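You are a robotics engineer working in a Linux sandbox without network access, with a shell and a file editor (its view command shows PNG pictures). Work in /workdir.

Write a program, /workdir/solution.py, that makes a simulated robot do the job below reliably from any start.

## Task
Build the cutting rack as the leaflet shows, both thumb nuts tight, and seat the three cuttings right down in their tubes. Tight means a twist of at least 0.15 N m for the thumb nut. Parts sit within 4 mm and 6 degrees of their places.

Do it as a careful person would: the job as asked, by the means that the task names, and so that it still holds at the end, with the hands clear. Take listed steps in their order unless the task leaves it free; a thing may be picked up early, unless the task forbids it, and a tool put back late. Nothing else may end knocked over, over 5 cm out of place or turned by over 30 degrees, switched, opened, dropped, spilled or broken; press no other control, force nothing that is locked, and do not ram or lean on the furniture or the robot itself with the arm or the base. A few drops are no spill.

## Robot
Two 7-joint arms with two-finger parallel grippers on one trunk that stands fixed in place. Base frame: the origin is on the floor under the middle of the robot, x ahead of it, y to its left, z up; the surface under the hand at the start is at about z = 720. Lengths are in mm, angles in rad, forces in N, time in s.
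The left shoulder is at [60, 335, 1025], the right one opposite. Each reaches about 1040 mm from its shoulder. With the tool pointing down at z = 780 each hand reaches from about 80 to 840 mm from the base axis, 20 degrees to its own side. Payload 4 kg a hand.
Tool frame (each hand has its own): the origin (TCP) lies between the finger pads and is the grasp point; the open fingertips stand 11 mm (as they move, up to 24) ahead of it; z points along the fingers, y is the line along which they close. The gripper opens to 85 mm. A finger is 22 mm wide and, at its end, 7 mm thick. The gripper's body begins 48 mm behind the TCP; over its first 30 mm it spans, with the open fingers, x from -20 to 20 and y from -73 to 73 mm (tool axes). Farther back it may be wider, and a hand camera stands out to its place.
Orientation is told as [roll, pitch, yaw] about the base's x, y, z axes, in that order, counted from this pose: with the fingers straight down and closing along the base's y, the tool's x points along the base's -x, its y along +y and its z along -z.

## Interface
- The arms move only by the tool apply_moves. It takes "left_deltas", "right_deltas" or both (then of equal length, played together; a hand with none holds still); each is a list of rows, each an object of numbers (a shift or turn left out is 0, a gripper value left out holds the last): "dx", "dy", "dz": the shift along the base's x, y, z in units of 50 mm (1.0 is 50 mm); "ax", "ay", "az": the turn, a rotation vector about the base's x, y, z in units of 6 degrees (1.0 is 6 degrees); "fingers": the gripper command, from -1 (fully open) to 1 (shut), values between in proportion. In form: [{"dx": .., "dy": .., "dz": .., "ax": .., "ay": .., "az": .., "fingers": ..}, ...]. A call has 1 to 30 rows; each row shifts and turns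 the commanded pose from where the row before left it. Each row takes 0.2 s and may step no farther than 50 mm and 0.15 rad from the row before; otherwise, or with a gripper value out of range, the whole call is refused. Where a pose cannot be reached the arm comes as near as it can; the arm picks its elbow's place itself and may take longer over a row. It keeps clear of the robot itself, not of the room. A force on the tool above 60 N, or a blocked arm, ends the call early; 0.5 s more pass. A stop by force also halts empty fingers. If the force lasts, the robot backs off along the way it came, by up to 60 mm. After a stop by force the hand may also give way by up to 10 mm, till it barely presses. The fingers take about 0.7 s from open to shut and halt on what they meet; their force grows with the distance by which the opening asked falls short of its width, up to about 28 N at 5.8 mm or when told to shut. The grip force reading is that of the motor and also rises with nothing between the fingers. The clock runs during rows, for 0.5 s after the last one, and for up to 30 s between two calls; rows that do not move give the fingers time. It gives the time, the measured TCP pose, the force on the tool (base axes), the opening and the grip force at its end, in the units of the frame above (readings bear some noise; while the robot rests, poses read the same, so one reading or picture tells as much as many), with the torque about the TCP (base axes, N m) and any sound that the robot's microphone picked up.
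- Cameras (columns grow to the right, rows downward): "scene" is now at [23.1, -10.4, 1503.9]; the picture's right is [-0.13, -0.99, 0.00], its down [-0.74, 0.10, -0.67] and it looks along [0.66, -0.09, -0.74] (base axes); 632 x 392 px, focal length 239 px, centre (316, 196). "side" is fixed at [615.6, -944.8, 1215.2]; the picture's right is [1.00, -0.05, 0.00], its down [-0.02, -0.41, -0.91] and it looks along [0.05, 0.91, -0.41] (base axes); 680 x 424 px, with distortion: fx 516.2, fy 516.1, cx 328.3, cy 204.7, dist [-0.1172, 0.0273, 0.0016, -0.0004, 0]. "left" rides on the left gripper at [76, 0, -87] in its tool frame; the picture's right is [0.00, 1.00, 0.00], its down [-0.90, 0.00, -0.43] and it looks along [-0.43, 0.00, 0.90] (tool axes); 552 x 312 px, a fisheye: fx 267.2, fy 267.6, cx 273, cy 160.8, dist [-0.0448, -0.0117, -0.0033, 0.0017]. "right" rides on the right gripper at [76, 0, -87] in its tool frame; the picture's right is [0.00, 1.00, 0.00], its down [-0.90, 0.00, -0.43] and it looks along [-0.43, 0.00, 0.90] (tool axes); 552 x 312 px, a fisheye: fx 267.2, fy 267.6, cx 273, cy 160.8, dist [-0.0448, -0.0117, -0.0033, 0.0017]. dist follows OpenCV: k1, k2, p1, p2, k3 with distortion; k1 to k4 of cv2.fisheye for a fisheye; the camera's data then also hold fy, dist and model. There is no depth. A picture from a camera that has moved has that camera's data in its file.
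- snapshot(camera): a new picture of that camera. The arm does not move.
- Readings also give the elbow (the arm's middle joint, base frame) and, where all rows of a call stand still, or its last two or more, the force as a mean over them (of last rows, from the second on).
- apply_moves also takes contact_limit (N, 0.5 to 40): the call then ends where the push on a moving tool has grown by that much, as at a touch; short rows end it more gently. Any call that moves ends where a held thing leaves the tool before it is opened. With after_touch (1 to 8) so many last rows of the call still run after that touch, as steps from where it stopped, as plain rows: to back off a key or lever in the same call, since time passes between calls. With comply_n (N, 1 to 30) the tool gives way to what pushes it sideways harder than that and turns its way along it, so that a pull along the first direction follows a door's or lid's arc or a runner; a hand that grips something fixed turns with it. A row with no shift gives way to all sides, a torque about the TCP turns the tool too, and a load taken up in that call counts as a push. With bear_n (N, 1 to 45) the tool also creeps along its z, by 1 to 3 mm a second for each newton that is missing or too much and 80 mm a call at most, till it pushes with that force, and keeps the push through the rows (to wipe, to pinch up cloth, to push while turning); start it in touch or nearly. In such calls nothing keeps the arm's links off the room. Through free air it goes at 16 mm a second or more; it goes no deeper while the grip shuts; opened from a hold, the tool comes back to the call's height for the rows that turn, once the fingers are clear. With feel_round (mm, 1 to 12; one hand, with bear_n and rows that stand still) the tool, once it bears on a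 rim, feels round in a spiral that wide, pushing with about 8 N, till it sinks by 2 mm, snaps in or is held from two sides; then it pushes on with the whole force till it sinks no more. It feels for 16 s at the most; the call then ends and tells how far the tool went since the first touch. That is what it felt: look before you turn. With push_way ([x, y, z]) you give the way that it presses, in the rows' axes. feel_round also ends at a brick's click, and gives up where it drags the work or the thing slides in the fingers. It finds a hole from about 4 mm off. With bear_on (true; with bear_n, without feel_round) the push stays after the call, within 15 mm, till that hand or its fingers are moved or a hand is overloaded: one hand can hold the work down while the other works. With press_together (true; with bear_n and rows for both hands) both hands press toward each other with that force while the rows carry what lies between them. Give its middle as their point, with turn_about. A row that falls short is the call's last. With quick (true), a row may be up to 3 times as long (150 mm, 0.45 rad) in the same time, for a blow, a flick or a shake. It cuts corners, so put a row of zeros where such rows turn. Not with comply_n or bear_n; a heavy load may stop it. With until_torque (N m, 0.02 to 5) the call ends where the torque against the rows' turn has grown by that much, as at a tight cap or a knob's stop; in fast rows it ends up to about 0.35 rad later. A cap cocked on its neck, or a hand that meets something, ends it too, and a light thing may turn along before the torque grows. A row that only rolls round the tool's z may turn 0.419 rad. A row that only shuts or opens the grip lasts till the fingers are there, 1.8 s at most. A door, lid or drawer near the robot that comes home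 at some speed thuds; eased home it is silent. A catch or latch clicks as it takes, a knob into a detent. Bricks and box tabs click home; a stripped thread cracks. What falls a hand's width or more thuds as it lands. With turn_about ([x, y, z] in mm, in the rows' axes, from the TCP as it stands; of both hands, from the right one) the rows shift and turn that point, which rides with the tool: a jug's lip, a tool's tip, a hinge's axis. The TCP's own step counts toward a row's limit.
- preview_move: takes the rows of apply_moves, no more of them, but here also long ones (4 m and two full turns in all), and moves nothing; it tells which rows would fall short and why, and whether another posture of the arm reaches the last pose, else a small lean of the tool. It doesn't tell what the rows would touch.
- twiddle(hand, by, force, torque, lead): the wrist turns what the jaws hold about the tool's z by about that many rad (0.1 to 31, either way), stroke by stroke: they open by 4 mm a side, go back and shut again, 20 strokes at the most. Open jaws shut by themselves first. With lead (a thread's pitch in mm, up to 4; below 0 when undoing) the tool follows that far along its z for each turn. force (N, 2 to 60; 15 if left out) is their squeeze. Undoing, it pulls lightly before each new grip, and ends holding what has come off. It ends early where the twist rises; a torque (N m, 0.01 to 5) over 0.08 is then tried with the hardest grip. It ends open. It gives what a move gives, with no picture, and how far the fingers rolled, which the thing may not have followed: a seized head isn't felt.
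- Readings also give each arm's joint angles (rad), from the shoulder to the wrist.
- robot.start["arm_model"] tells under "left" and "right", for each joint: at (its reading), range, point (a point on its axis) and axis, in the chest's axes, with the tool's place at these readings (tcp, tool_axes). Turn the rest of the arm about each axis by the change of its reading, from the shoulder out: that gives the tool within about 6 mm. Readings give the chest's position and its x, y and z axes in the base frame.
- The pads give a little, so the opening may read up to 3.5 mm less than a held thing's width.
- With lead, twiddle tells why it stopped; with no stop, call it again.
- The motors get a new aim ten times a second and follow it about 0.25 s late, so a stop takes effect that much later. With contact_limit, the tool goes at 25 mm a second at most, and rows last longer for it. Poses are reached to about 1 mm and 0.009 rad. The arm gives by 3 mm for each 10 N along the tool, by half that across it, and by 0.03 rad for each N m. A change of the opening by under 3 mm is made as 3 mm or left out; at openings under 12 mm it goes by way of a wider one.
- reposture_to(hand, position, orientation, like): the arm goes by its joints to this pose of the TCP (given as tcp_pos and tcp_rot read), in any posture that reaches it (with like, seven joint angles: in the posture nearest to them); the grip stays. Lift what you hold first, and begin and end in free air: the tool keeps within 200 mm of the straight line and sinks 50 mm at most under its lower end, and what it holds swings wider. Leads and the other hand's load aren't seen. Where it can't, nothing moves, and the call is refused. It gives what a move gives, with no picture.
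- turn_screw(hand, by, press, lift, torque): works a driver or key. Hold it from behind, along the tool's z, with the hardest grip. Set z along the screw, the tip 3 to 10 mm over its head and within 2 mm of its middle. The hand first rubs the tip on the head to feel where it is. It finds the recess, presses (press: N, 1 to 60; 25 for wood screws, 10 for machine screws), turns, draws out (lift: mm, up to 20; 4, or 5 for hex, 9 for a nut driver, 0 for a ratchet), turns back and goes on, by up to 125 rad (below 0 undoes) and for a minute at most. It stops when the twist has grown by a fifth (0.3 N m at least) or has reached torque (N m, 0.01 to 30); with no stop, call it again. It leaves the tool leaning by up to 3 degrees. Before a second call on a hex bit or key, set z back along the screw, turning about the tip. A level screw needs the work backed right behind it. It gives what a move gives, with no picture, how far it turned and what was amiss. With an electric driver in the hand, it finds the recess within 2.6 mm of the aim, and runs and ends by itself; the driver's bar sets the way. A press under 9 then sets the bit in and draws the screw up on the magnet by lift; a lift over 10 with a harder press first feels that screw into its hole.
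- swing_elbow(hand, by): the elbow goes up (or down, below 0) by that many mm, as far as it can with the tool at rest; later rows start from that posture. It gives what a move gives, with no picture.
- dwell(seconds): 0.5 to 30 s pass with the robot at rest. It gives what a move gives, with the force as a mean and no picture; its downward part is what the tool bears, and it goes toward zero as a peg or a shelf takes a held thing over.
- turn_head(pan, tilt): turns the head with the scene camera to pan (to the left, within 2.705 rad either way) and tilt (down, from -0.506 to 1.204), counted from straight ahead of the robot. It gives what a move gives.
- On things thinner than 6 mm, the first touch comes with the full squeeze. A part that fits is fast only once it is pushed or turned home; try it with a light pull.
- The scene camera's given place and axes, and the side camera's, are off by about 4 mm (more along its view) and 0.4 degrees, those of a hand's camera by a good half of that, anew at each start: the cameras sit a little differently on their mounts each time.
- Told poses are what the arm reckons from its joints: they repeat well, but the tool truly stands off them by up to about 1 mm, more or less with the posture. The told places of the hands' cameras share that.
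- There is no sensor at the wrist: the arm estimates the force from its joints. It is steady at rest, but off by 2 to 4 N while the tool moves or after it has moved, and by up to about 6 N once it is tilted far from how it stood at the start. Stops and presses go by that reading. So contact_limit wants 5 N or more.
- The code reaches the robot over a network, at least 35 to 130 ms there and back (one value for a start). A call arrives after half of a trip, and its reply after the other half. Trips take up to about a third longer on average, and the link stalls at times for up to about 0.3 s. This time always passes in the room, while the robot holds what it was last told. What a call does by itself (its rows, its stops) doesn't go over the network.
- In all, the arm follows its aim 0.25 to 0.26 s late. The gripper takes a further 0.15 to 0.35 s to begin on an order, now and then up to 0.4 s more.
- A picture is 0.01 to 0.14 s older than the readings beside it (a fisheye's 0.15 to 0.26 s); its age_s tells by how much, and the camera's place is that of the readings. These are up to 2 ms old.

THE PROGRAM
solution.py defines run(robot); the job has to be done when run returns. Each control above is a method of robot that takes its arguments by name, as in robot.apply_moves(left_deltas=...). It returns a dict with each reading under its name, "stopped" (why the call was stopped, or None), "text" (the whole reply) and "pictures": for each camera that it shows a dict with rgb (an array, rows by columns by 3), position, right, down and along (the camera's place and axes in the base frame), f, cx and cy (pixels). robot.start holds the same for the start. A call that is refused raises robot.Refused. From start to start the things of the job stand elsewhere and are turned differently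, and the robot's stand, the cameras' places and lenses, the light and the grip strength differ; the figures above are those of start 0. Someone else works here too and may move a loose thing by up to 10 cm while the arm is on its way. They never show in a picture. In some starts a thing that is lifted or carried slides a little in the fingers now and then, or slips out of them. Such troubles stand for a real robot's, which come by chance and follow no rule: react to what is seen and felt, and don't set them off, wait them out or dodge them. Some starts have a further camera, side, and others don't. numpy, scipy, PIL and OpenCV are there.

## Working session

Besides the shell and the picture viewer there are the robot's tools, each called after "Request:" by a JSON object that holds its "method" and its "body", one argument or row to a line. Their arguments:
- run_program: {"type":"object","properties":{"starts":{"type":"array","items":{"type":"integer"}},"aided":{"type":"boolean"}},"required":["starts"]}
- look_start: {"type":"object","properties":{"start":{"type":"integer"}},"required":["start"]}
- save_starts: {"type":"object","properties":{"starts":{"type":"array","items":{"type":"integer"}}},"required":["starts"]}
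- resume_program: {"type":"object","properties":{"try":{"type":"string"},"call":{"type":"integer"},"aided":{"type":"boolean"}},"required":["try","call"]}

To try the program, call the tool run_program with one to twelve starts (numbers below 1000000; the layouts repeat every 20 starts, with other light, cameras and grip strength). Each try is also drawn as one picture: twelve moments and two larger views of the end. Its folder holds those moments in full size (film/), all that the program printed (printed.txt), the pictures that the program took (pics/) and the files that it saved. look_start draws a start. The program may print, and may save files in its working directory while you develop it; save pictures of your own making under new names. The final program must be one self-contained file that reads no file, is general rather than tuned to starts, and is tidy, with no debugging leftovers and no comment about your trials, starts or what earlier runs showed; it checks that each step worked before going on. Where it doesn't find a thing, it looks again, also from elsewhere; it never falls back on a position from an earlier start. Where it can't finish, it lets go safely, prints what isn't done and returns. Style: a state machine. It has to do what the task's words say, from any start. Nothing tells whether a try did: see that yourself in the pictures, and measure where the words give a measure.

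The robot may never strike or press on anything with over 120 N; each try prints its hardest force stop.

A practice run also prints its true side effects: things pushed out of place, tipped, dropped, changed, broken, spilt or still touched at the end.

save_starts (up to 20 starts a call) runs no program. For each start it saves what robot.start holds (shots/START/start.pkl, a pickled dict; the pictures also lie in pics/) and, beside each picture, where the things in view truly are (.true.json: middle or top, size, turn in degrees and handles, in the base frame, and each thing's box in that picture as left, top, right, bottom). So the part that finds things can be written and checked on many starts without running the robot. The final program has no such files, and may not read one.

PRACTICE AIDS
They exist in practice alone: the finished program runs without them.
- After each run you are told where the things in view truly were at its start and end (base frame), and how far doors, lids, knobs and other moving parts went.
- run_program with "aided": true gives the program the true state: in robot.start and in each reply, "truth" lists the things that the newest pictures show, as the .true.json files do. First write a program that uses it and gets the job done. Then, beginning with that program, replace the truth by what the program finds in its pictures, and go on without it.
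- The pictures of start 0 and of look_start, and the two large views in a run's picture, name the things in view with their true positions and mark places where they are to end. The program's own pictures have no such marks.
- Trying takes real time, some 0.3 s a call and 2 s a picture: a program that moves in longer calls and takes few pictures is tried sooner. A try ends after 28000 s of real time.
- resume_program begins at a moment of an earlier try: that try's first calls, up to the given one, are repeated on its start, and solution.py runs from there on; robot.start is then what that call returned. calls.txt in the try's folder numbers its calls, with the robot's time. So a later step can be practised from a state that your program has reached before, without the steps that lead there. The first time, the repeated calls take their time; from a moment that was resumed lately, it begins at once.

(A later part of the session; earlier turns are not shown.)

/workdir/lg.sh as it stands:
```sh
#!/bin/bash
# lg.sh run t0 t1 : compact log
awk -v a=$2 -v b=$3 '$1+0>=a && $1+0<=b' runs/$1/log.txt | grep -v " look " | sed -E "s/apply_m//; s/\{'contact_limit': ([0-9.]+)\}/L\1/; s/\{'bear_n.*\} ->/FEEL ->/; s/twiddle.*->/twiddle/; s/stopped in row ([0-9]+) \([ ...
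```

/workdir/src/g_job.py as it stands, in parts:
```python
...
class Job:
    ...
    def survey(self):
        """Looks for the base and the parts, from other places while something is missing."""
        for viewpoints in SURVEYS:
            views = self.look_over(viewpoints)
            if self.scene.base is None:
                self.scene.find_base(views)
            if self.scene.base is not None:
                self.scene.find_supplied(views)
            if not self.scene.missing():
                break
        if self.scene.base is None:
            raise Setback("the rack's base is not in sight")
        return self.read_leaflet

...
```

```bash
cd /workdir; ls runs | tail -15; ls runs/043* | head -20; grep -n -E "LAY_DOWN|PUT_BACK" runs/043*120*/log.txt runs/043*122*/log.txt | head -20
```

```text
042_start107
042_start108
042_start109
042_start110
042_start111
043_start120
043_start121
043_start122
043_start123
043_start124
043_start125
043_start126
043_start127
043_start128
043_start129
runs/043_start120:
calls.txt
film
film.png
log.txt
pics
printed.txt
solution.py
views.pkl

runs/043_start121:
calls.txt
film
film.png
log.txt
pics
printed.txt
solution.py
views.pkl

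runs/043_start120/log.txt:120: 156.5 PUT_BACK left upright
runs/043_start120/log.txt:121: 156.5 LAY_DOWN left upright
runs/043_start120/log.txt:616: 974.3 LAY_DOWN right tube
runs/043_start120/log.txt:675:1034.9 PUT_BACK right tube
runs/043_start120/log.txt:676:1034.9 LAY_DOWN right tube
runs/043_start120/log.txt:685:1045.0 PUT_BACK right tube
runs/043_start120/log.txt:686:1045.0 LAY_DOWN right tube
runs/043_start120/log.txt:690:1049.9 PUT_BACK right tube
runs/043_start120/log.txt:691:1049.9 LAY_DOWN right tube
runs/043_start120/log.txt:697:1054.0 PUT_BACK right tube
runs/043_start120/log.txt:698:1054.0 LAY_DOWN right tube
runs/043_start120/log.txt:765:1139.7 PUT_BACK green cutting
runs/043_start120/log.txt:766:1139.7 LAY_DOWN green cutting
runs/043_start122/log.txt:405: 677.4 LAY_DOWN left tube
runs/043_start122/log.txt:453: 729.9 PUT_BACK left tube
runs/043_start122/log.txt:454: 729.9 LAY_DOWN left tube
runs/043_start122/log.txt:664:1120.6 LAY_DOWN pink cutting
```

```bash
cd /workdir; W=230 ./lg.sh 043_start120 1090 1175; echo; W=230 ./lg.sh 043_start122 1105 1145
```

```text
1090.1 l 22 -> [619.5 19.4 802.8] f[-1 -36 -93] y-1.60 j[0.2 1. -0.3 1.2 -0.1 0.8 -1.8] e[403 278 1263] w52.4 F [0.4, -0.4, -0.6] 
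1090.1 fit tube 0.33 [622.4 -94.4 744. ] moved [5.9 -4.3 1.3] [0.2 0. -1.6] tilt 89.6 TRUE [629.0, -49.0, 744.0] err [-3.9 0.5 0.3] yaw 178.0 tilt 90
1090.1 fit tube 0.38 [626.9 -96.5 742.4] moved [10.3 -6.3 -0.2] [-0.4 0. 0.1] tilt 90.1 TRUE [629.0, -49.0, 744.0] err [-0.9 -1.5 -1.7] yaw 178.0 tilt 90
1090.1 PRINT right tube: the part lies a little differently
1090.1 PRINT HARNESS SKIPS right tube
1090.1 PLAN_MOVE green cutting
1095.4 l 22 -> [450.3 390.1 1000.1] f[0 0 -100] y2.60 j[-0.8 0.4 -1. 1.7 0.4 1.2 0.3] e[160 456 1414] w52.4 F [1.4, -1.8, -1.0] 
1096.2 l repostu 0 {'position': [450.0, 390.0, 1000.0], 'orientation': [0.0, 0.0, 2.6]} -> [450.3 390.1 1000. ] f[0 0 -100] y2.60 j[-0.8 0.4 -1. 1.7 0.4 1.2 0.3] e[161 456 1414] w52.4 F [1.3, -1.9, -1.1] 
1104.2 r repostu 0 {'position': [700.0, -230.0, 1000.0], 'orientation': [1.7763568394002505e-15, 1.5, -3.1415926535897913]} -> [700.1 -230.1 1000.2] f[100 0 -7] y-3.14 j[0.4 0.8 0.2 2.2 -0.3 -1.3 -0.1] e[326 -213 1329] w52.0 F [-1
1104.2 plan right 1.34 [596.5 -368.9 792.3] [97. 26. -0.] [701.4 -33.4 851.7] [96. 26. -0.] w 25 goal [718. -28.8 838.7] ruled out [2, 0]
1104.2 APPROACH green cutting
1106.0 r 5 -> [650.7 -279.6 930.8] f[99 9 -6] y-3.05 j[0.3 1. 0.2 2.4 -0. -1.7 -0.2] e[403 -243 1252] w52.0 F [-2.1, 1.7, 1.0] 
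1107.8 r 5 -> [599.2 -346. 866.9] f[98 20 -3] y-2.94 j[-0.2 1.3 0.1 2.4 0.5 -2. 0.1] e[452 -421 1149] w52.0 F [-2.4, 1.5, 0.9] 
1109.4 r 5 -> [552.3 -380.3 792.1] f[96 26 0] y-2.88 j[-0.6 1.5 -0. 2.3 1. -1.9 0.5] e[401 -576 1047] w52.0 F [-1.8, 3.7, 1.5] 
1109.4 fit green cutting 0.79 [612.6 -363.8 779.1] moved [-0.6 0.6 -0.2] [0. 0.3 -0. ] tilt 0.3 TRUE [612.0, -363.0, 779.0] err [0.6 -0.8 1.6] yaw -90.0 tilt 0
1109.4 fit green cutting 0.79 [612.5 -363.8 779.1] moved [-0.7 0.6 -0.1] [0. 0.3 -0.4] tilt 0.3 TRUE [612.0, -363.0, 779.0] err [0.5 -0.8 1.6] yaw -90.0 tilt 0
1109.4 PICK green cutting
1110.5 r 2 -> [562.6 -377.8 792.8] f[96 26 0] y-2.88 j[-0.6 1.5 -0.1 2.2 1. -1.9 0.5] e[397 -580 1049] w52.0 F [-1.9, 2.5, 0.7] 
1113.7 r 13 L7.0 -> [596.2 -368.1 791.3] f[96 26 0] y-2.88 j[-0.7 1.5 -0.2 2.2 0.9 -1.7 0.6] e[383 -598 1054] w52.0 F [-2.8, 2.3, 0.8] 
1115.5 r 1 -> [596.1 -368.1 791.1] f[97 25 0] y-2.89 j[-0.7 1.5 -0.2 2.2 0.9 -1.7 0.6] e[384 -597 1054] w24.8 F [-2.5, 1.2, 2.5] 
1115.5 ALIGN green cutting
1118.7 r 13 -> [659.4 -166.3 881.4] f[97 26 0] y-2.88 j[-0.2 1.4 -0.6 2.2 0.3 -1.7 0.7] e[458 -428 1119] w24.8 F [-1.9, 1.1, 0.2] 
1119.9 r 1 -> [659.1 -167.4 881.7] f[97 26 0] y-2.88 j[-0.2 1.4 -0.6 2.2 0.3 -1.7 0.7] e[458 -429 1120] w33.7 F [-2.1, 1.2, 0.1] 
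1121.5 r dwell 0 {'seconds': 1} -> [659.1 -167.4 881.6] f[96 26 0] y-2.88 j[-0.2 1.4 -0.6 2.2 0.3 -1.7 0.7] e[458 -429 1120] w33.7 F [-2.1, 1.2, 0.1] 
1123.1 r 1 -> [659.3 -167.2 882.3] f[96 26 0] y-2.88 j[-0.2 1.4 -0.6 2.2 0.3 -1.7 0.7] e[458 -429 1121] w33.7 F [-2.8, 1.7, 0.1] 
1123.1 PRINT green cutting: dropped by the harness
1123.1 ALIGN green cutting
1124.8 r 5 -> [680.7 -77.2 907.6] f[96 26 0] y-2.88 j[-0. 1.3 -0.7 2.1 0.1 -1.7 0.7] e[465 -357 1137] w33.7 F [-2.7, 1.3, 1.0] 
1126.2 r 4 -> [691. -33. 919.8] f[96 26 0] y-2.88 j[0. 1.3 -0.8 2. -0. -1.6 0.8] e[465 -326 1140] w33.7 F [-2.5, 1.4, -0.6] 
1126.2 fit green cutting 0.37 [705.1 -29.7 910.2] moved [-2.6 -1.3 3.4] [-2.3 6.8 0. ] tilt 7.2 TRUE [708.0, -20.0, 898.0] err [-2.7 -9.7 13.7] yaw -93.0 tilt 17
1126.2 fit green cutting 0.45 [708.8 -27. 911.3] moved [1.1 1.4 4.5] [3.9 -16.3 0. ] tilt 16.8 TRUE [708.0, -20.0, 898.0] err [0.3 -7.1 14.7] yaw -93.0 tilt 17
1126.2 PRINT green cutting: the part and the rack can't both be made out
1126.2 REORIENT green cutting
1128.0 r 5 -> [654. -82.6 933.3] f[89 18 -43] y-2.99 j[-0.1 1. -1.1 2.1 -0.6 -1.2 0.9] e[406 -388 1257] w33.7 F [-1.1, 2.0, 1.4] 
1129.8 r 5 -> [609.4 -145.8 951.5] f[56 0 -83] y-3.14 j[-0.3 0.8 -1.3 1.8 -1.6 -1.1 1.6] e[349 -430 1314] w33.2 F [-0.9, 1.7, 0.6] 
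1130.8 r 2 -> [609.1 -145.7 951. ] f[56 0 -83] y-3.14 j[-0.3 0.8 -1.3 1.8 -1.6 -1.1 1.6] e[350 -430 1314] w33.2 F [-1.2, 1.6, 0.7] 
1133.3 r 9 -> [607.4 -4.7 951.3] f[57 0 -82] y-3.14 j[0.1 0.9 -1.2 1.5 -1.6 -1.3 1.5] e[388 -306 1288] w33.2 F [-1.0, 0.5, 1.9] 
1133.3 ALIGN green cutting
1135.5 r 5 -> [640.1 -18. 937. ] f[84 15 -52] y-3.03 j[0.1 0.9 -1. 1.9 -0.9 -1.1 0.9] e[381 -310 1296] w33.2 F [-2.2, 1.7, 1.2] 
1137.1 r 5 -> [680.7 -33.7 920.3] f[96 26 0] y-2.88 j[0.2 1.2 -0.6 2. -0.1 -1.6 0.6] e[446 -276 1184] w33.2 F [-2.5, 1.5, 2.5] 
1138.1 r 2 -> [681.5 -33.8 919.4] f[97 26 0] y-2.88 j[0.2 1.2 -0.6 2. -0.1 -1.6 0.6] e[446 -276 1183] w33.2 F [-2.5, 1.6, 2.3] 
1138.1 fit green cutting 0.37 [699.8 -29.1 912.7] moved [1.7 0.2 6.4] [-0.7 -0. -0. ] tilt 0.5 TRUE [698.0, -20.0, 898.0] err [1.8 -9. 16.2] yaw -94.0 tilt 17
1138.1 fit green cutting 0.42 [699.4 -27.8 911. ] moved [1.2 1.5 4.6] [4.7 -14.6 0.3] tilt 15.1 TRUE [698.0, -20.0, 898.0] err [1. -7.9 14.4] yaw -94.0 tilt 17
1138.1 PRINT green cutting: the part and the rack can't both be made out
1138.1 ALIGN green cutting
1139.7 r 4 -> [701.7 -33.7 920.8] f[97 26 0] y-2.88 j[0.1 1.2 -0.6 1.9 -0.1 -1.6 0.6] e[446 -280 1184] w33.2 F [-2.3, 2.0, 0.2] 
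1139.7 fit green cutting 0.36 [719.9 -27.6 908.5] moved [1.5 1.6 0.6] [-0.1 2.4 0.2] tilt 2.3 TRUE [719.0, -20.0, 899.0] err [0.9 -7.6 11. ] yaw -93.0 tilt 17
1139.7 fit green cutting 0.42 [721.2 -26.9 910.7] moved [2.8 2.2 2.9] [5.5 -13.6 0.6] tilt 14.8 TRUE [719.0, -20.0, 899.0] err [1.8 -7.1 13.2] yaw -93.0 tilt 17
1139.7 PRINT green cutting: the part and the rack can't both be made out
1139.7 PUT_BACK green cutting
1139.7 LAY_DOWN green cutting
1141.6 r 5 -> [673. -123. 905.2] f[96 27 0] y-2.87 j[-0. 1.2 -0.5 2.1 0.1 -1.7 0.5] e[452 -338 1178] w33.2 F [-2.1, 3.3, 0.7] 
1143.2 r 5 -> [637.9 -234.6 885.9] f[96 27 0] y-2.87 j[-0.2 1.2 -0.3 2.3 0.4 -1.8 0.4] e[448 -420 1161] w33.2 F [-0.9, 2.4, 2.2] 
1144.8 r 5 -> [603.3 -345.8 890.8] f[96 27 0] y-2.87 j[-0.5 1.2 -0.2 2.4 0.7 -1.8 0.4] e[401 -528 1172] w33.2 F [-0.8, 2.5, 0.9] 
1146.0 r 3 -> [596.1 -367.6 863.3] f[96 27 0] y-2.87 j[-0.6 1.3 -0.2 2.3 0.8 -1.8 0.4] e[390 -565 1141] w33.2 F [-1.9, 2.6, 0.6] 
1150.1 r 28 L7.0 -> [596.6 -363.1 818.6] f[96 27 1] y-2.88 j[-0.6 1.4 -0.2 2.2 0.9 -1.8 0.5] e[390 -585 1083] w33.2 F [-1.6, 2.7, 0.2] STOP18: the force on the tool changed by as much as was asked; the commanded pose now lies on t
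1151.5 r 1 -> [596.7 -363.1 818.7] f[96 28 1] y-2.88 j[-0.6 1.4 -0.2 2.2 0.9 -1.8 0.5] e[390 -585 1083] w61.2 F [-1.4, 2.0, 0.2] 
1153.1 r 5 -> [553.2 -376.1 818.3] f[96 28 1] y-2.88 j[-0.8 1.5 -0.2 2.3 1. -1.7 0.6] e[353 -629 1062] w61.2 F [-2.4, 1.3, 0.7] heard: thud, thud, thud, thud
1153.1 PLAN_MOVE green cutting
1154.7 r 5 -> [609.6 -346. 891.7] f[98 21 -2] y-2.94 j[-0.7 1.3 -0.4 2.4 0.7 -1.7 0.6] e[373 -579 1155] w61.2 F [-2.2, 2.1, 0.5] 
1156.3 r 5 -> [650.7 -278.4 939.2] f[99 10 -5] y-3.04 j[-0.4 1.1 -0.7 2.4 0.1 -1.7 0.6] e[404 -494 1203] w61.2 F [-2.7, 2.1, -0.4] 
1158.0 r 5 -> [699.7 -229.5 1000.2] f[100 0 -7] y-3.14 j[-0.3 1. -0.8 2.2 -0.3 -1.5 0.7] e[392 -436 1260] w61.2 F [-3.3, 1.4, 0.9] 
1158.8 r 1 -> [699.6 -229.6 999.8] f[100 0 -7] y-3.14 j[-0.3 1. -0.8 2.2 -0.3 -1.5 0.7] e[393 -436 1260] w61.2 F [-3.3, 1.4, 0.9] 
1161.9 r repostu 0 {'position': [700.0, -230.0, 1000.0], 'orientation': [1.7763568394002505e-15, 1.5, -3.1415926535897913]} -> [699.6 -229.2 1000.1] f[100 0 -7] y-3.14 j[0.4 0.8 0.1 2.2 -0.3 -1.3 -0. ] e[333 -234 1331] w61.2 F [-3
1161.9 plan right 1.17 [596.6 -363.1 818.6] [96. 27. 1.] [701.4 -33.4 851.7] [96. 26. -0.] w 25 goal [718. -28.8 838.7] ruled out [2, 0]
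1161.9 APPROACH green cutting
1163.2 r 1 -> [699.7 -230.5 1000.1] f[100 0 -7] y3.14 j[0.4 0.8 0.1 2.2 -0.3 -1.3 -0. ] e[333 -235 1331] w53.2 F [-3.4, 1.0, 0.9] 
1164.9 r 5 -> [647.2 -282.7 934.9] f[99 10 -5] y-3.05 j[0.2 1. 0.2 2.4 0. -1.7 -0.1] e[407 -274 1256] w53.2 F [-1.1, 1.4, 1.8] 
1166.4 r 5 -> [601.4 -357.1 891.8] f[97 23 -1] y-2.93 j[-0.2 1.2 0.2 2.4 0.6 -2. 0. ] e[445 -409 1175] w53.2 F [-2.0, 3.7, 0.5] 
1168.1 r 5 -> [553.6 -375.2 818.4] f[96 28 1] y-2.88 j[-0.6 1.5 0. 2.3 1. -2. 0.5] e[404 -568 1071] w53.2 F [-1.6, 2.9, 1.7] 
1168.1 fit green cutting 0.23 [613.5 -360. 805.8] moved [0.2 -1.9 -0. ] [-1.4 1. 0. ] tilt 0.6 TRUE [761.0, -1073.0, 14.0] err [-147.5 713. 793.3] yaw 101.0 tilt 87
1168.1 fit green cutting 0.28 [612.6 -372.6 806.1] moved [-0.8 -14.4 0.3] [1.2 -0.5 -1.3] tilt 2.4 TRUE [761.0, -1073.0, 14.0] err [-148.5 700.4 793.6] yaw 101.0 tilt 87
1168.1 PRINT green cutting: the part is not where it was seen
1168.1 SEEK green cutting
1169.6 r 1 -> [553.6 -375.1 818.4] f[96 28 1] y-2.88 j[-0.6 1.5 0. 2.3 1. -2. 0.5] e[404 -567 1071] w85.2 F [-1.5, 3.0, 1.7] 
1171.3 r 5 -> [607.1 -367. 881.6] f[89 19 -42] y-3.00 j[-0.4 0.8 -0.1 2.4 0.5 -1.1 -0. ] e[329 -447 1326] w85.2 F [-1.1, 1.7, 0.2] 
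1173.4 r 5 -> [589.4 -325.9 962.3] f[57 0 -82] y-3.14 j[-0.2 0.3 -0.3 2. 0.4 0.3 -0.4] e[182 -362 1426] w85.2 F [0.3, 1.4, 1.1] 
1174.3 r 2 -> [589.2 -325.9 961.5] f[56 0 -83] y-3.14 j[-0.2 0.3 -0.3 2. 0.4 0.3 -0.4] e[182 -363 1426] w85.2 F [0.1, 1.6, 0.8] 

1110.9 r 1 -> [619. -171.3 810.5] f[56 0 -83] y3.14 j[0.6 0.7 0.3 2. -0.1 -0.1 -0.3] e[290 -171 1340] w34.4 F [-0.6, -2.0, -3.1] 
1114.9 r 16 -> [637.3 -232.6 801.5] f[16 -41 -90] y1.95 j[0.8 1.1 0.9 1.4 -0.4 0.9 -1.3] e[312 -57 1222] w34.4 F [-1.4, -1.4, 0.2] 
1114.9 fit pink cutting 0.81 [649.1 -264.5 743.3] moved [0.1 -0.8 -1.5] [-2.4 -1.3 -0.5] tilt 86.0 TRUE [649.0, -268.0, 744.0] err [-0.4 4.9 -0.6] yaw 20.0 tilt 84
1114.9 fit pink cutting 0.81 [649.2 -264.5 743.2] moved [0.2 -0.8 -1.5] [-2.4 -1.3 -0.5] tilt 86.0 TRUE [649.0, -268.0, 744.0] err [-0.4 4.9 -0.7] yaw 20.0 tilt 84
1114.9 PICK pink cutting
1116.1 r 2 -> [638. -237.3 790.9] f[16 -41 -90] y1.93 j[0.8 1.1 0.9 1.4 -0.4 0.9 -1.3] e[316 -56 1216] w34.4 F [-1.3, -1.8, 1.5] 
1119.3 r 13 L7.0 -> [644.5 -251.8 759.4] f[16 -41 -90] y1.94 j[0.8 1.1 0.9 1.4 -0.4 0.8 -1.2] e[334 -62 1199] w34.4 F [-0.3, -0.1, 2.3] 
1120.6 r 1 -> [644.6 -251.7 759.5] f[16 -41 -90] y1.94 j[0.8 1.1 0.9 1.4 -0.4 0.8 -1.2] e[334 -62 1199] w24.8 F [-0.4, 0.0, 2.3] 
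1120.6 LAY_DOWN pink cutting
1125.0 r 18 -> [605.8 -46.4 833.7] f[43 1 -90] y3.14 j[0.9 0.8 0.5 1.6 -0.2 0.4 -0.4] e[249 -105 1326] w24.8 F [0.8, -0.8, -1.2] 
1129.7 r 28 L7.0 -> [606.6 -46. 782.9] f[43 0 -90] y3.14 j[0.9 0.9 0.4 1.7 -0.2 0.3 -0.4] e[269 -87 1298] w24.8 F [-0.7, -0.5, -1.6] STOP20: the force on the tool changed by as much as was asked; the commanded pose now lies on the
1131.1 r 1 -> [606.1 -46.5 783.2] f[43 -1 -90] y3.14 j[0.9 0.9 0.4 1.7 -0.2 0.3 -0.4] e[270 -90 1299] w53.6 F [-0.7, -0.6, -1.3] heard: thud
1132.5 r 4 -> [586.2 -46.3 824.2] f[43 0 -90] y3.14 j[0.9 0.8 0.5 1.7 -0.2 0.4 -0.4] e[240 -99 1327] w53.6 F [-0.1, -0.7, 0.3] heard: thud, thud
1132.5 PLAN_MOVE pink cutting
1132.5 plan right 0.93 [609.5 -46. 784.9] [-12. -0. -99.] [702.4 -79.5 852.8] [97. 26. -0.] w 25 goal [719.1 -75. 839.8] ruled out [0, 0]
1132.5 APPROACH pink cutting
1139.3 r 29 -> [615.2 -46.3 829.3] f[-12 0 -99] y-0.00 j[0.3 1.1 -0.5 0.9 0.4 1.4 2.5] e[422 -240 1220] w53.6 F [0.5, 1.1, 1.9] 
1139.3 fit pink cutting 0.12 [623.7 -45.7 766.6] moved [3.4 0.4 0.5] [-0. 0.4 -0.8] tilt 82.5 TRUE [87.0, 413.0, 11.0] err [535.2 -458.6 755.8] yaw 50.0 tilt 86
1139.3 fit pink cutting 0.20 [607.2 -46.8 766.1] moved [-13. -0.7 -0.1] [0. -0.7 2. ] tilt 83.6 TRUE [87.0, 413.0, 11.0] err [518.7 -459.8 755.2] yaw 50.0 tilt 86
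1139.3 PRINT pink cutting: the part is not where it was seen
1139.3 SEEK pink cutting
1141.0 r 1 -> [615.3 -46.1 829.4] f[-12 0 -99] y-0.00 j[0.3 1.1 -0.5 0.9 0.4 1.4 2.5] e[422 -240 1221] w85.2 F [0.3, 1.2, 1.8] 
```

```bash
cd /workdir; cat /tmp/tp2.py; echo ------; cat /tmp/tr1.py; echo -----; cat /tmp/tp3.py; echo ----; cat dw.py dv.py nutset.py
```

```text
import sys,time; sys.path.insert(0,'/workdir')
from nutset import *
class Rb:
    start=pickle.load(open('/workdir/shots/0/start.pkl','rb'))
hands=[Hand(Rb,'right'),Hand(Rb,'left')]
def show(p): return None if p is None else f"{p.hand.name} cost {p.cost:.2f} w{p.grasp.width} pick {p.pick[:3,3].round()} f{(p.pick[:3,2]*100).round()} place {p.place[:3,3].round()} f{(p.place[:3,2]*100).round()}"
def plan(s,kind,pose,seat):
    obs=s.obstacles(); t=time.time(); spot=s.free_spots(None)
    p=plan_transfer(hands,kind,kind.holds,pose,seat,obs); print('   direct',show(p),f'{time.time()-t:.1f}s')
    p=plan_laying(hands,kind,pose,spot,seat,obs); print('   laying',np.array(spot)[:,:2].ravel(),show(p),f'{time.time()-t:.1f}s')
    n=plan_touch(hands,kind,pose,obs); print('   nudge',n[1] is not None and (n[0].name,n[1][:3,3].round(),n[1][:3,2].round(2)),f'{time.time()-t:.1f}s')
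if __name__=='__main__':
  for run,ids,k,seat in (('025_start11',(11,12,13),'upright',(0,90,0)),('025_start6',(11,12,13),'upright',(0,90,0)),('025_start5',(11,12,13),'upright',(0,90,0)),('025_start3',(21,22,23),'rail',(0,0,58))):
    vs=[W(run,i) for i in ids]; e=vs[0].e; s=scene_of(e); kind=KINDS[k]; t=time.time()
    pose=s.find_fallen(kind,vs,np.array([720,50,740.]),np.inf,[],.15)
    print(run,f'{time.time()-t:.0f}s',cmp(e,kind,pose)); plan(s,kind,pose,s.base@shift(*seat))
  e=R('025_start7')[46]; s=scene_of(e)
  for rest in NUT.rests+NUT.props:
    print('nut',np.degrees(tilt_of(rest))); plan(s,NUT,shift(680,100,732)@turn(1.0*Z)@rest,s.base@shift(0,90,74))
  e=R('025_start2')[34]; s=scene_of(e); [setattr(p,'pose',None) for p in s.parts if p.kind is TUBE]
  for T in (shift(650,-120,732)@turn(.3*Z),shift(665.5,-120,732)@turn(np.pi/2*Z),shift(800,-280,732)@turn(2*Z)):
    print('tube',T[:3,3]); plan(s,TUBE,T@turn(np.pi*Z)@TUBE.rests[0] if T[0,3]==650 else T@TUBE.rests[0],s.base@shift(0,46,-5))
  for a in (0,1.5,3):
    print('cutting',a); plan(s,CUTTINGS['pink'],shift(610,-120,732)@turn(a*Z)@CUTTINGS['pink'].rests[0],s.base@shift(0,46,87))
------
import sys; sys.path.insert(0,'/tmp')
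from tp2 import *
r=R('042_start101'); e=[e for e in r if e['tag']=='study'][0]; s=scene_of(e)
for p in s.parts:
    if p.kind is RAIL: p.pose=None
obs=s.obstacles(); seat=s.base@shift(0,0,58); spots=s.free_spots(None); print(np.array(spots))
def test(label):
  print(label,len(RAIL.holds),len(RAIL.rescues))
  for x,y,a in ((793,-74,0),(788,-74,0),(800,-41,0),(796,-13,0),(802,19,0),(797,-120,0),(790,-74,.05),(640,-60,.3),(810,-300,.2)):
    pose=shift(x,y,732)@turn(a*Z); t=time.time()
    p=plan_transfer(hands,RAIL,RAIL.holds,pose,seat,obs); q=p or plan_laying(hands,RAIL,pose,spots,seat,obs)
    print(' ',x,y,a,'direct' if p else 'lay',show(q),q and (inverse(pose)@q.pick@shift(z=22))[:3,3].round(1),f'{time.time()-t:.1f}s',flush=True)
test('cant')
-----
import sys; sys.path.insert(0,'/tmp')
from tp2 import *
for run in ('040_start28','040_start21'):
  r=R(run); seen=set()
  steps={s.name:s for s in assembly_steps(['green','pink','yellow'])}
  for i,e in enumerate(r):
    if e['tag']=='approach' and e['step'] not in seen:
        seen.add(e['step']); s=scene_of(e); st=steps[e['step']]; g=e['fits'][0][1]
        part=min((p for p in s.parts if p.kind is st.kind),key=lambda p:norm((p.pose-g)[:3,3]))
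        print(e['step'],show(plan_transfer(hands,st.kind,st.kind.holds,part.pose,s.base@shift(*st.seat)@shift(z=6*(st.kind is NUT)),s.obstacles(part))))
----
"""offline helpers for harness runs"""
from dv import *
KINDS={k.name:k for k in SUPPLY}
_r={}
def R(run):
    if run not in _r:
        if len(_r)>3: _r.clear()
        _r[run]=pickle.load(open(f'/workdir/runs/{run}/views.pkl','rb'))
    return _r[run]
def W(run,i):
    e=R(run)[i]; p=dict(e['pic']); p['rgb']=cv2.imdecode(p['rgb'],1)
    v=View(p,e['cam'],[(finger_shade(round(e['opening'])),e['tool'])]); v.e=e; v.tool=e['tool']; return v
def sheet(run,ids,name,cols=3,s=.75,gamma=.75):
    ims=[]
    for i in ids:
        v=W(run,i); im=(255*(v.rgb/255.)**gamma).astype(np.uint8)
        ims.append(label(cv2.resize(im,None,fx=s,fy=s,interpolation=cv2.INTER_AREA),f"{i} {v.e['tag']} {v.e['step']}"))
    save(f'/workdir/v/{name}.png',grid(ims,cols))
"""offline helpers"""
import pickle,glob,sys,os
import numpy as np, cv2
from cam import save,grid
G={}
for f in sorted(glob.glob('/workdir/src/[a-y]*.py')): exec(compile(open(f).read(),f,'exec'),G)
globals().update({k:v for k,v in G.items() if not k.startswith('__')})
np.set_printoptions(precision=2,suppress=True,linewidth=170)
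RUNS=[f'runs/016_start{k}' for k in(1,2,3,4)]+[f'runs/017_start{k}' for k in(7,8,10,11,12,13,14,15)]
_c={}
def L(run):
    if run not in _c:
        _c.clear(); _c[run]={e['tag']:e for e in pickle.load(open(f'/workdir/{run}/log.pkl','rb'))}
    return _c[run]
def campose(p):
    T=np.eye(4); T[:3,:3]=Rotation.from_matrix(np.c_[p['right'],p['down'],p['along']]).as_matrix(); T[:3,3]=p['position']; return T
def tcp(e):
    h=e['cam']; T=np.eye(4); T[:3,:3]=Rotation.from_euler('xyz',e['st'][h+'_tcp_rot']).as_matrix(); T=T@DOWN; T[:3,3]=e['st'][h+'_tcp_pos']; return T
def overlay(view,items,s=3,crop=None,pad=15,gamma=.75,blockers=()):
    E=[Edges(m,T,view,blockers) for m,T in items]
    U=np.concatenate([e.pixels for e in E])
    H,W=view.rgb.shape[:2]
    if crop is None:
        if len(U)==0: crop=(0,0,W,H)
        else: crop=(max(0,int(U[:,0].min()-pad)),max(0,int(U[:,1].min()-pad)),min(W,int(U[:,0].max()+pad)),min(H,int(U[:,1].max()+pad)))
    x0,y0,x1,y1=crop
    if s>20: s=s/max(x1-x0,y1-y0)
    im=(255*(view.rgb[y0:y1,x0:x1]/255.)**gamma).astype(np.uint8)
    im=cv2.resize(im,None,fx=s,fy=s,interpolation=cv2.INTER_CUBIC)
    for k,e in enumerate(E):
        for u in e.pixels: cv2.circle(im,(int(((u[0]-x0+.5)*s-.5)*16),int(((u[1]-y0+.5)*s-.5)*16)),14,[(0,255,0),(0,255,255),(255,0,255),(0,80,255)][k%4],-1,cv2.LINE_AA,4)
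    return im
def label(im,t):
    im=im.copy(); cv2.putText(im,t,(3,14),0,.5,(0,0,0),3); cv2.putText(im,t,(3,14),0,.5,(255,255,255),1); return im
def vec(A,B):
    "B relative to A in A's axes: mm, degrees"
    D=inverse(A)@B; return np.r_[D[:3,3],np.degrees(Rotation.from_matrix(D[:3,:3]).as_rotvec())]
def ortho(view,T,x0,x1,y0,y1,s):
    "plane z=0 of T; columns along y, rows along x"
    xs=np.arange(x0,x1,1/s); ys=np.arange(y0,y1,1/s)
    P=np.stack(np.broadcast_arrays(xs[:,None],ys[None],0.),-1)
    return cv2.remap(view.rgb,view.project(apply(T,P)).astype(np.float32),None,cv2.INTER_CUBIC)
def rule(im,x0,x1,y0,y1,s,step=10,col=(0,255,255)):
    im=np.ascontiguousarray(np.clip(im,0,255).astype(np.uint8))
    for x in np.arange(np.ceil(x0/step)*step,x1,step):
        cv2.putText(im,f'{x:g}',(0,int((x-x0)*s)+4),0,.35,(0,0,255),1)
        for y in np.arange(np.ceil(y0/step)*step,y1,step): cv2.circle(im,(int(round((y-y0)*s)),int(round((x-x0)*s))),1,col,-1)
    for y in np.arange(np.ceil(y0/step)*step,y1,step): cv2.putText(im,f'{y:g}',(int((y-y0)*s)-8,10),0,.35,(0,0,255),1)
    return im
def truth(e,n): return [t for t in e['st']['truth'] if n in t['name']]
_m={}
def mounts(run):
    if run not in _m:
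        k=int(run.split('start')[1]); st=pickle.load(open(f'/workdir/shots/{k}/start.pkl','rb')); _m[run]={}
        for h in('left','right'):
            p=st['pictures'][h]; told=inverse(tcp(dict(cam=h,st=st)))@camera_pose(p)
            _m[run][h]=(told,true_mount(p,told,st[h+'_gripper_width'])[0])
    return _m[run]
def V(run,tag):
    e=L(run)[tag]; told,true=mounts(run)[e['cam']]; T=tcp(e)
    v=View(e['pic'],T@true,[(finger_shade(round(e['st'][e['cam']+'_gripper_width'])),T)]); v.tool=T; v.e=e
    return v
def shape_fit(make,p0,sp,obs,iters=3,br=1):
    "obs: list of dict(views,pose,spread,axes,blockers)"
    from scipy.spatial import cKDTree
    from bundle import collect
    p=np.array(p0,float); sp=np.array(sp,float)
    for it in range(iters):
        m=make(p); dP=[]
        for d in np.eye(len(p)):
            q=make(p+2e-3*d).points; dd=q[cKDTree(q).query(m.points)[1]]-m.points; dd[norm(dd)>.02]=0; dP.append(dd/2e-3)
        dP=np.stack(dP,-1); H=np.diag(1/sp**2); g=-H@(p-p0); RR=[]
        for o in obs:
            ax=o.get('axes',np.eye(4)); Q,o['q']=fit(m,o['pose'],o['views'],o['spread'],ax,blockers=o.get('blockers',()),brightness=br); o['fit']=Q
            if o['q']<.4: continue
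            c=apply(o['pose'],m.centre); Js=[];Jp=[];r=[];ww=[]
            for v in o['views']:
                E=Edges(m,Q,v,o.get('blockers',()))
                if not len(E.points): continue
                off,st=E.steps_near(v,3,br); mm=st*np.exp(-.5*(off/1.5)**2); k=mm.argmax(1); i=np.arange(len(k)); pull=np.einsum('ni,nij->nj',E.across,E.jacobian)
                r.append(off[i,k]); ww.append(E.weights/6*st[i,k]*(mm[i,k]>.1)); Js.append(np.einsum('nj,njk->nk',pull@Q[:3,:3],dP[E.index])); Jp.append(np.c_[pull@ax[:3,:3],np.cross(E.points-c,pull)@ax[:3,:3]])
            Js,Jp,r,ww=map(np.concatenate,(Js,Jp,r,ww)); ww=ww/(1+(r/1.)**2); pr=1/np.array(o['spread'])**2
            dx=np.r_[(apply(Q,m.centre)-c)@ax[:3,:3],rotation_between(o['pose'],Q)@ax[:3,:3]]
            Hp=Jp.T@(Jp*ww[:,None])+np.diag(pr); C=Js.T@(Jp*ww[:,None])
            H+=Js.T@(Js*ww[:,None])-C@np.linalg.solve(Hp,C.T); g+=Js.T@(ww*r)-C@np.linalg.solve(Hp,Jp.T@(ww*r)-pr*dx); RR.append(np.median(abs(r[ww>0])))
        p=p+np.linalg.solve(H,g); print(p,'res',round(np.mean(RR),3),'n',len(RR),'q',round(np.mean([o['q'] for o in obs]),2))
    print('sd',np.sqrt(np.diag(np.linalg.inv(H))))
    return make(p)
def near(m,T,v,span=(5,5,0),step=1,br=1,bl=()):
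    S=lattice(span,[step]*3); return shift(*S[scan(m,T,[v],S,bl,br).argmax()])@T
from dw import *
ALL=['024_start0','024_start1']+[f'025_start{k}' for k in range(2,12)]
KEY={"upright": "upright", "rail": "rail", "thumb nut": "nut", "tube": "rooting", "green cutting": "ivy", "pink cutting": "nerve", "yellow cutting": "peper"}
def tru(e,n,g):
    c=apply(g,KINDS[n].model.centre); ts=[t for t in e['truth'] if KEY[n] in t['name']]
    return min(ts,key=lambda t:norm(np.array(t['centre'])-c)) if ts else None
def first_aligns(name,runs=ALL):
    for run in runs:
        r=R(run)
        for i,e in enumerate(r):
            if e['tag']=='align' and r[i-1]['tag']=='approach' and e['fits'] and name in e['fits'][0][0]: yield run,i
def scene_of(e,drop=None):
    "Scene as the log entry knew it"
    s=Scene(); s.base=e['base']; s.fixtures=[(BASE.holder,e['holders'][0]),(BASE.model,e['holders'][1])]
    for T in e['holders'][2:]:
        y,x=T[1,3],T[0,3]
        k=RAIL if x>800 else UPRIGHT if y>60 else TUBE if x>660 else CUTTINGS['green']
        s.fixtures.append((k.holder,T))
    s.parts=[Part(KINDS[n]) for n,T in e['parts']]
    for p,(n,T) in zip(s.parts,e['parts']): p.pose=T
    return s
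def cmp(e,kind,pose):
    t=tru(e,kind.name,pose); c=apply(pose,kind.model.centre)
    return f"c{np.round(c).astype(int)} t{np.degrees(tilt_of(pose)):3.0f}" + (f" | err {np.round(c-t['centre'],1)} true t{t['tilt']}" if t else " | no truth")
```

```bash
cd /workdir; for s in 120 121 122 123 124 125 126 127 128 129; do echo "== $s"; grep PRINT runs/043_start$s/log.txt | sed -E 's/ +PRINT//; s/the part //; s/ +/ /g' | cut -c1-60 | awk '{t=$1; $1=""; if ($0==p) n++; else {if (p) printf "%d%s%s;", t0, p, (n>1?" x" n:""); p=$0; n=1; t0=t}} END {printf "%d%s x%d\n", t0, p, n}' | sed -E 's/dropped by the harness/DROP/g; s/lies a little differently/DIFF/g; s/there is no room to take hold of[a-z ]*/NOROOM/g; s/is not where it was seen/GONE/g; s/a closer look does not show[a-z ]*/NOSHOW/g; s/is not in sight/NOSIGHT/g; s/thumb //g; s/ cutting//g' | cut -c1-900; done
```

```text
== 120
140 left upright: DROP;147 left upright: the arm fell short;166 left upright: GONE;335 right nut: DROP;510 left tube: DROP;560 left tube: NOSHOW2;768 middle tube: DROP;882 right tube: DROP;960 right tube: DIFF x4;1045 right tube: the arm fell short;1049 right tube: the robot refused reposture_to: it found;1054 right tube: the arm fell short;1090 right tube: DIFF;1090 HARNESS SKIPS right tube;1123 green: DROP;1126 green: and the rack can't both be made out x3;1168 green: GONE;1189 green: NOSIGHT x2;1210 HARNESS SKIPS green;1273 g: the arm fell short;1298 The rack is built, both nuts are tight and the cuttin x1
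== 121
115 left upright: DROP;153 rail: DROP;329 left nut: DROP;457 left tube: DROP;539 left tube: DIFF;605 right tube: DIFF;625 right tube: DROP;764 green: the fingers shut at 25.5 mm;812 green: DROP;853 green: DIFF;926 pink: DROP;1010 pink: NOROOM7;1530 HARNESS SKIPS pink;1561 yellow: DROP;1701 g: the rack was leaning;1740 The rack is built, both nuts are tight and the cuttin x1
== 122
119 left upright: DROP;158 rail: DROP;290 right nut: DROP;481 left tube: DROP;560 left tube: DIFF;575 left tube: NOROOM;667 left tube: DIFF x5;752 HARNESS SKIPS left tube;842 pink: DROP;932 pink: NOROOM2;1139 pink: GONE;1164 pink: NOSIGHT x4;1252 HARNESS SKIPS pink;1289 yellow: DROP;1329 g: the rack was leaning;1370 The rack is built, both nuts are tight and the cuttin x1
== 123
114 left upright: DROP;201 left upright: NOROOM11;1253 Not done: left upright, rail, right nut, left t x1
== 124
111 left upright: DROP;140 left upright: does not go in x3;210 left upright: DIFF;222 left upright: the fingers shut at 0.0 mm;225 left upright: DIFF;236 left upright: the fingers shut at 0.0 mm;251 left upright: DIFF;262 left upright: the fingers shut at 0.0 mm;274 left upright: GONE;279 Not done: left upright, rail, right nut, left t x1
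== 125
151 rail: DROP;293 right nut: DROP;469 left tube: DROP;586 left tube: DIFF x4;711 HARNESS SKIPS left tube;758 right tube: DROP;874 right tube: DIFF x3;909 right tube: GONE;1005 right tube: DIFF x2;1046 HARNESS SKIPS right tube;1067 pink: DIFF;1096 pink: DROP;1181 pink: NOROOM3;1487 pink: does not sit in its place x3;1550 HARNESS SKIPS pink;1599 g: the rack was leaning x8;1909 g: the arm fell short;1941 g: the rack was leaning x3;2032 Not done: all the parts were fitted, but the rack doe x1
== 126
77 right upright: DROP;122 left upright: DROP;149 left upright: does not go in;158 left upright: the arm fell short;161 left upright: stopped in row 2 (left hand): the arm w;172 left upright: GONE;265 left upright: NOROOM6;832 Not done: left upright, rail, right nut, left t x1
== 127
144 rail: DROP;271 right nut: DROP;371 right nut: DIFF;428 right nut: NOROOM;508 right nut: the arm fell short;592 right nut: does not sit in its place;713 left nut: DROP;841 left tube: DROP;923 left tube: DIFF x2;941 left tube: something is in the way of the fingers;967 left tube: DIFF x4;1022 HARNESS SKIPS left tube;1042 middle tube: DROP;1172 right tube: DROP;1274 right tube: DIFF x6;1301 HARNESS SKIPS right tube;1335 pink: DROP;1415 pink: NOROOM2;1651 g: the rack was leaning;1687 The rack is built, both nuts are tight and the cuttin x1
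== 128
115 left upright: DROP;118 left upright: and the rack can't both be made out;131 left upright: the arm fell short x2;135 left upright: slipped out of the fingers;217 left upright: NOROOM4;620 left upright: the robot refused reposture_to: it foun;640 left upright: NOROOM;647 Not done: left upright, rail, right nut, left t x1
== 129
79 right upright: DROP;210 left upright: DROP;212 left upright: and the rack can't both be made out;221 left upright: the arm fell short x2;229 left upright: slipped out of the fingers;333 left upright: NOROOM5;749 Not done: left upright, rail, right nut, left t x1
```

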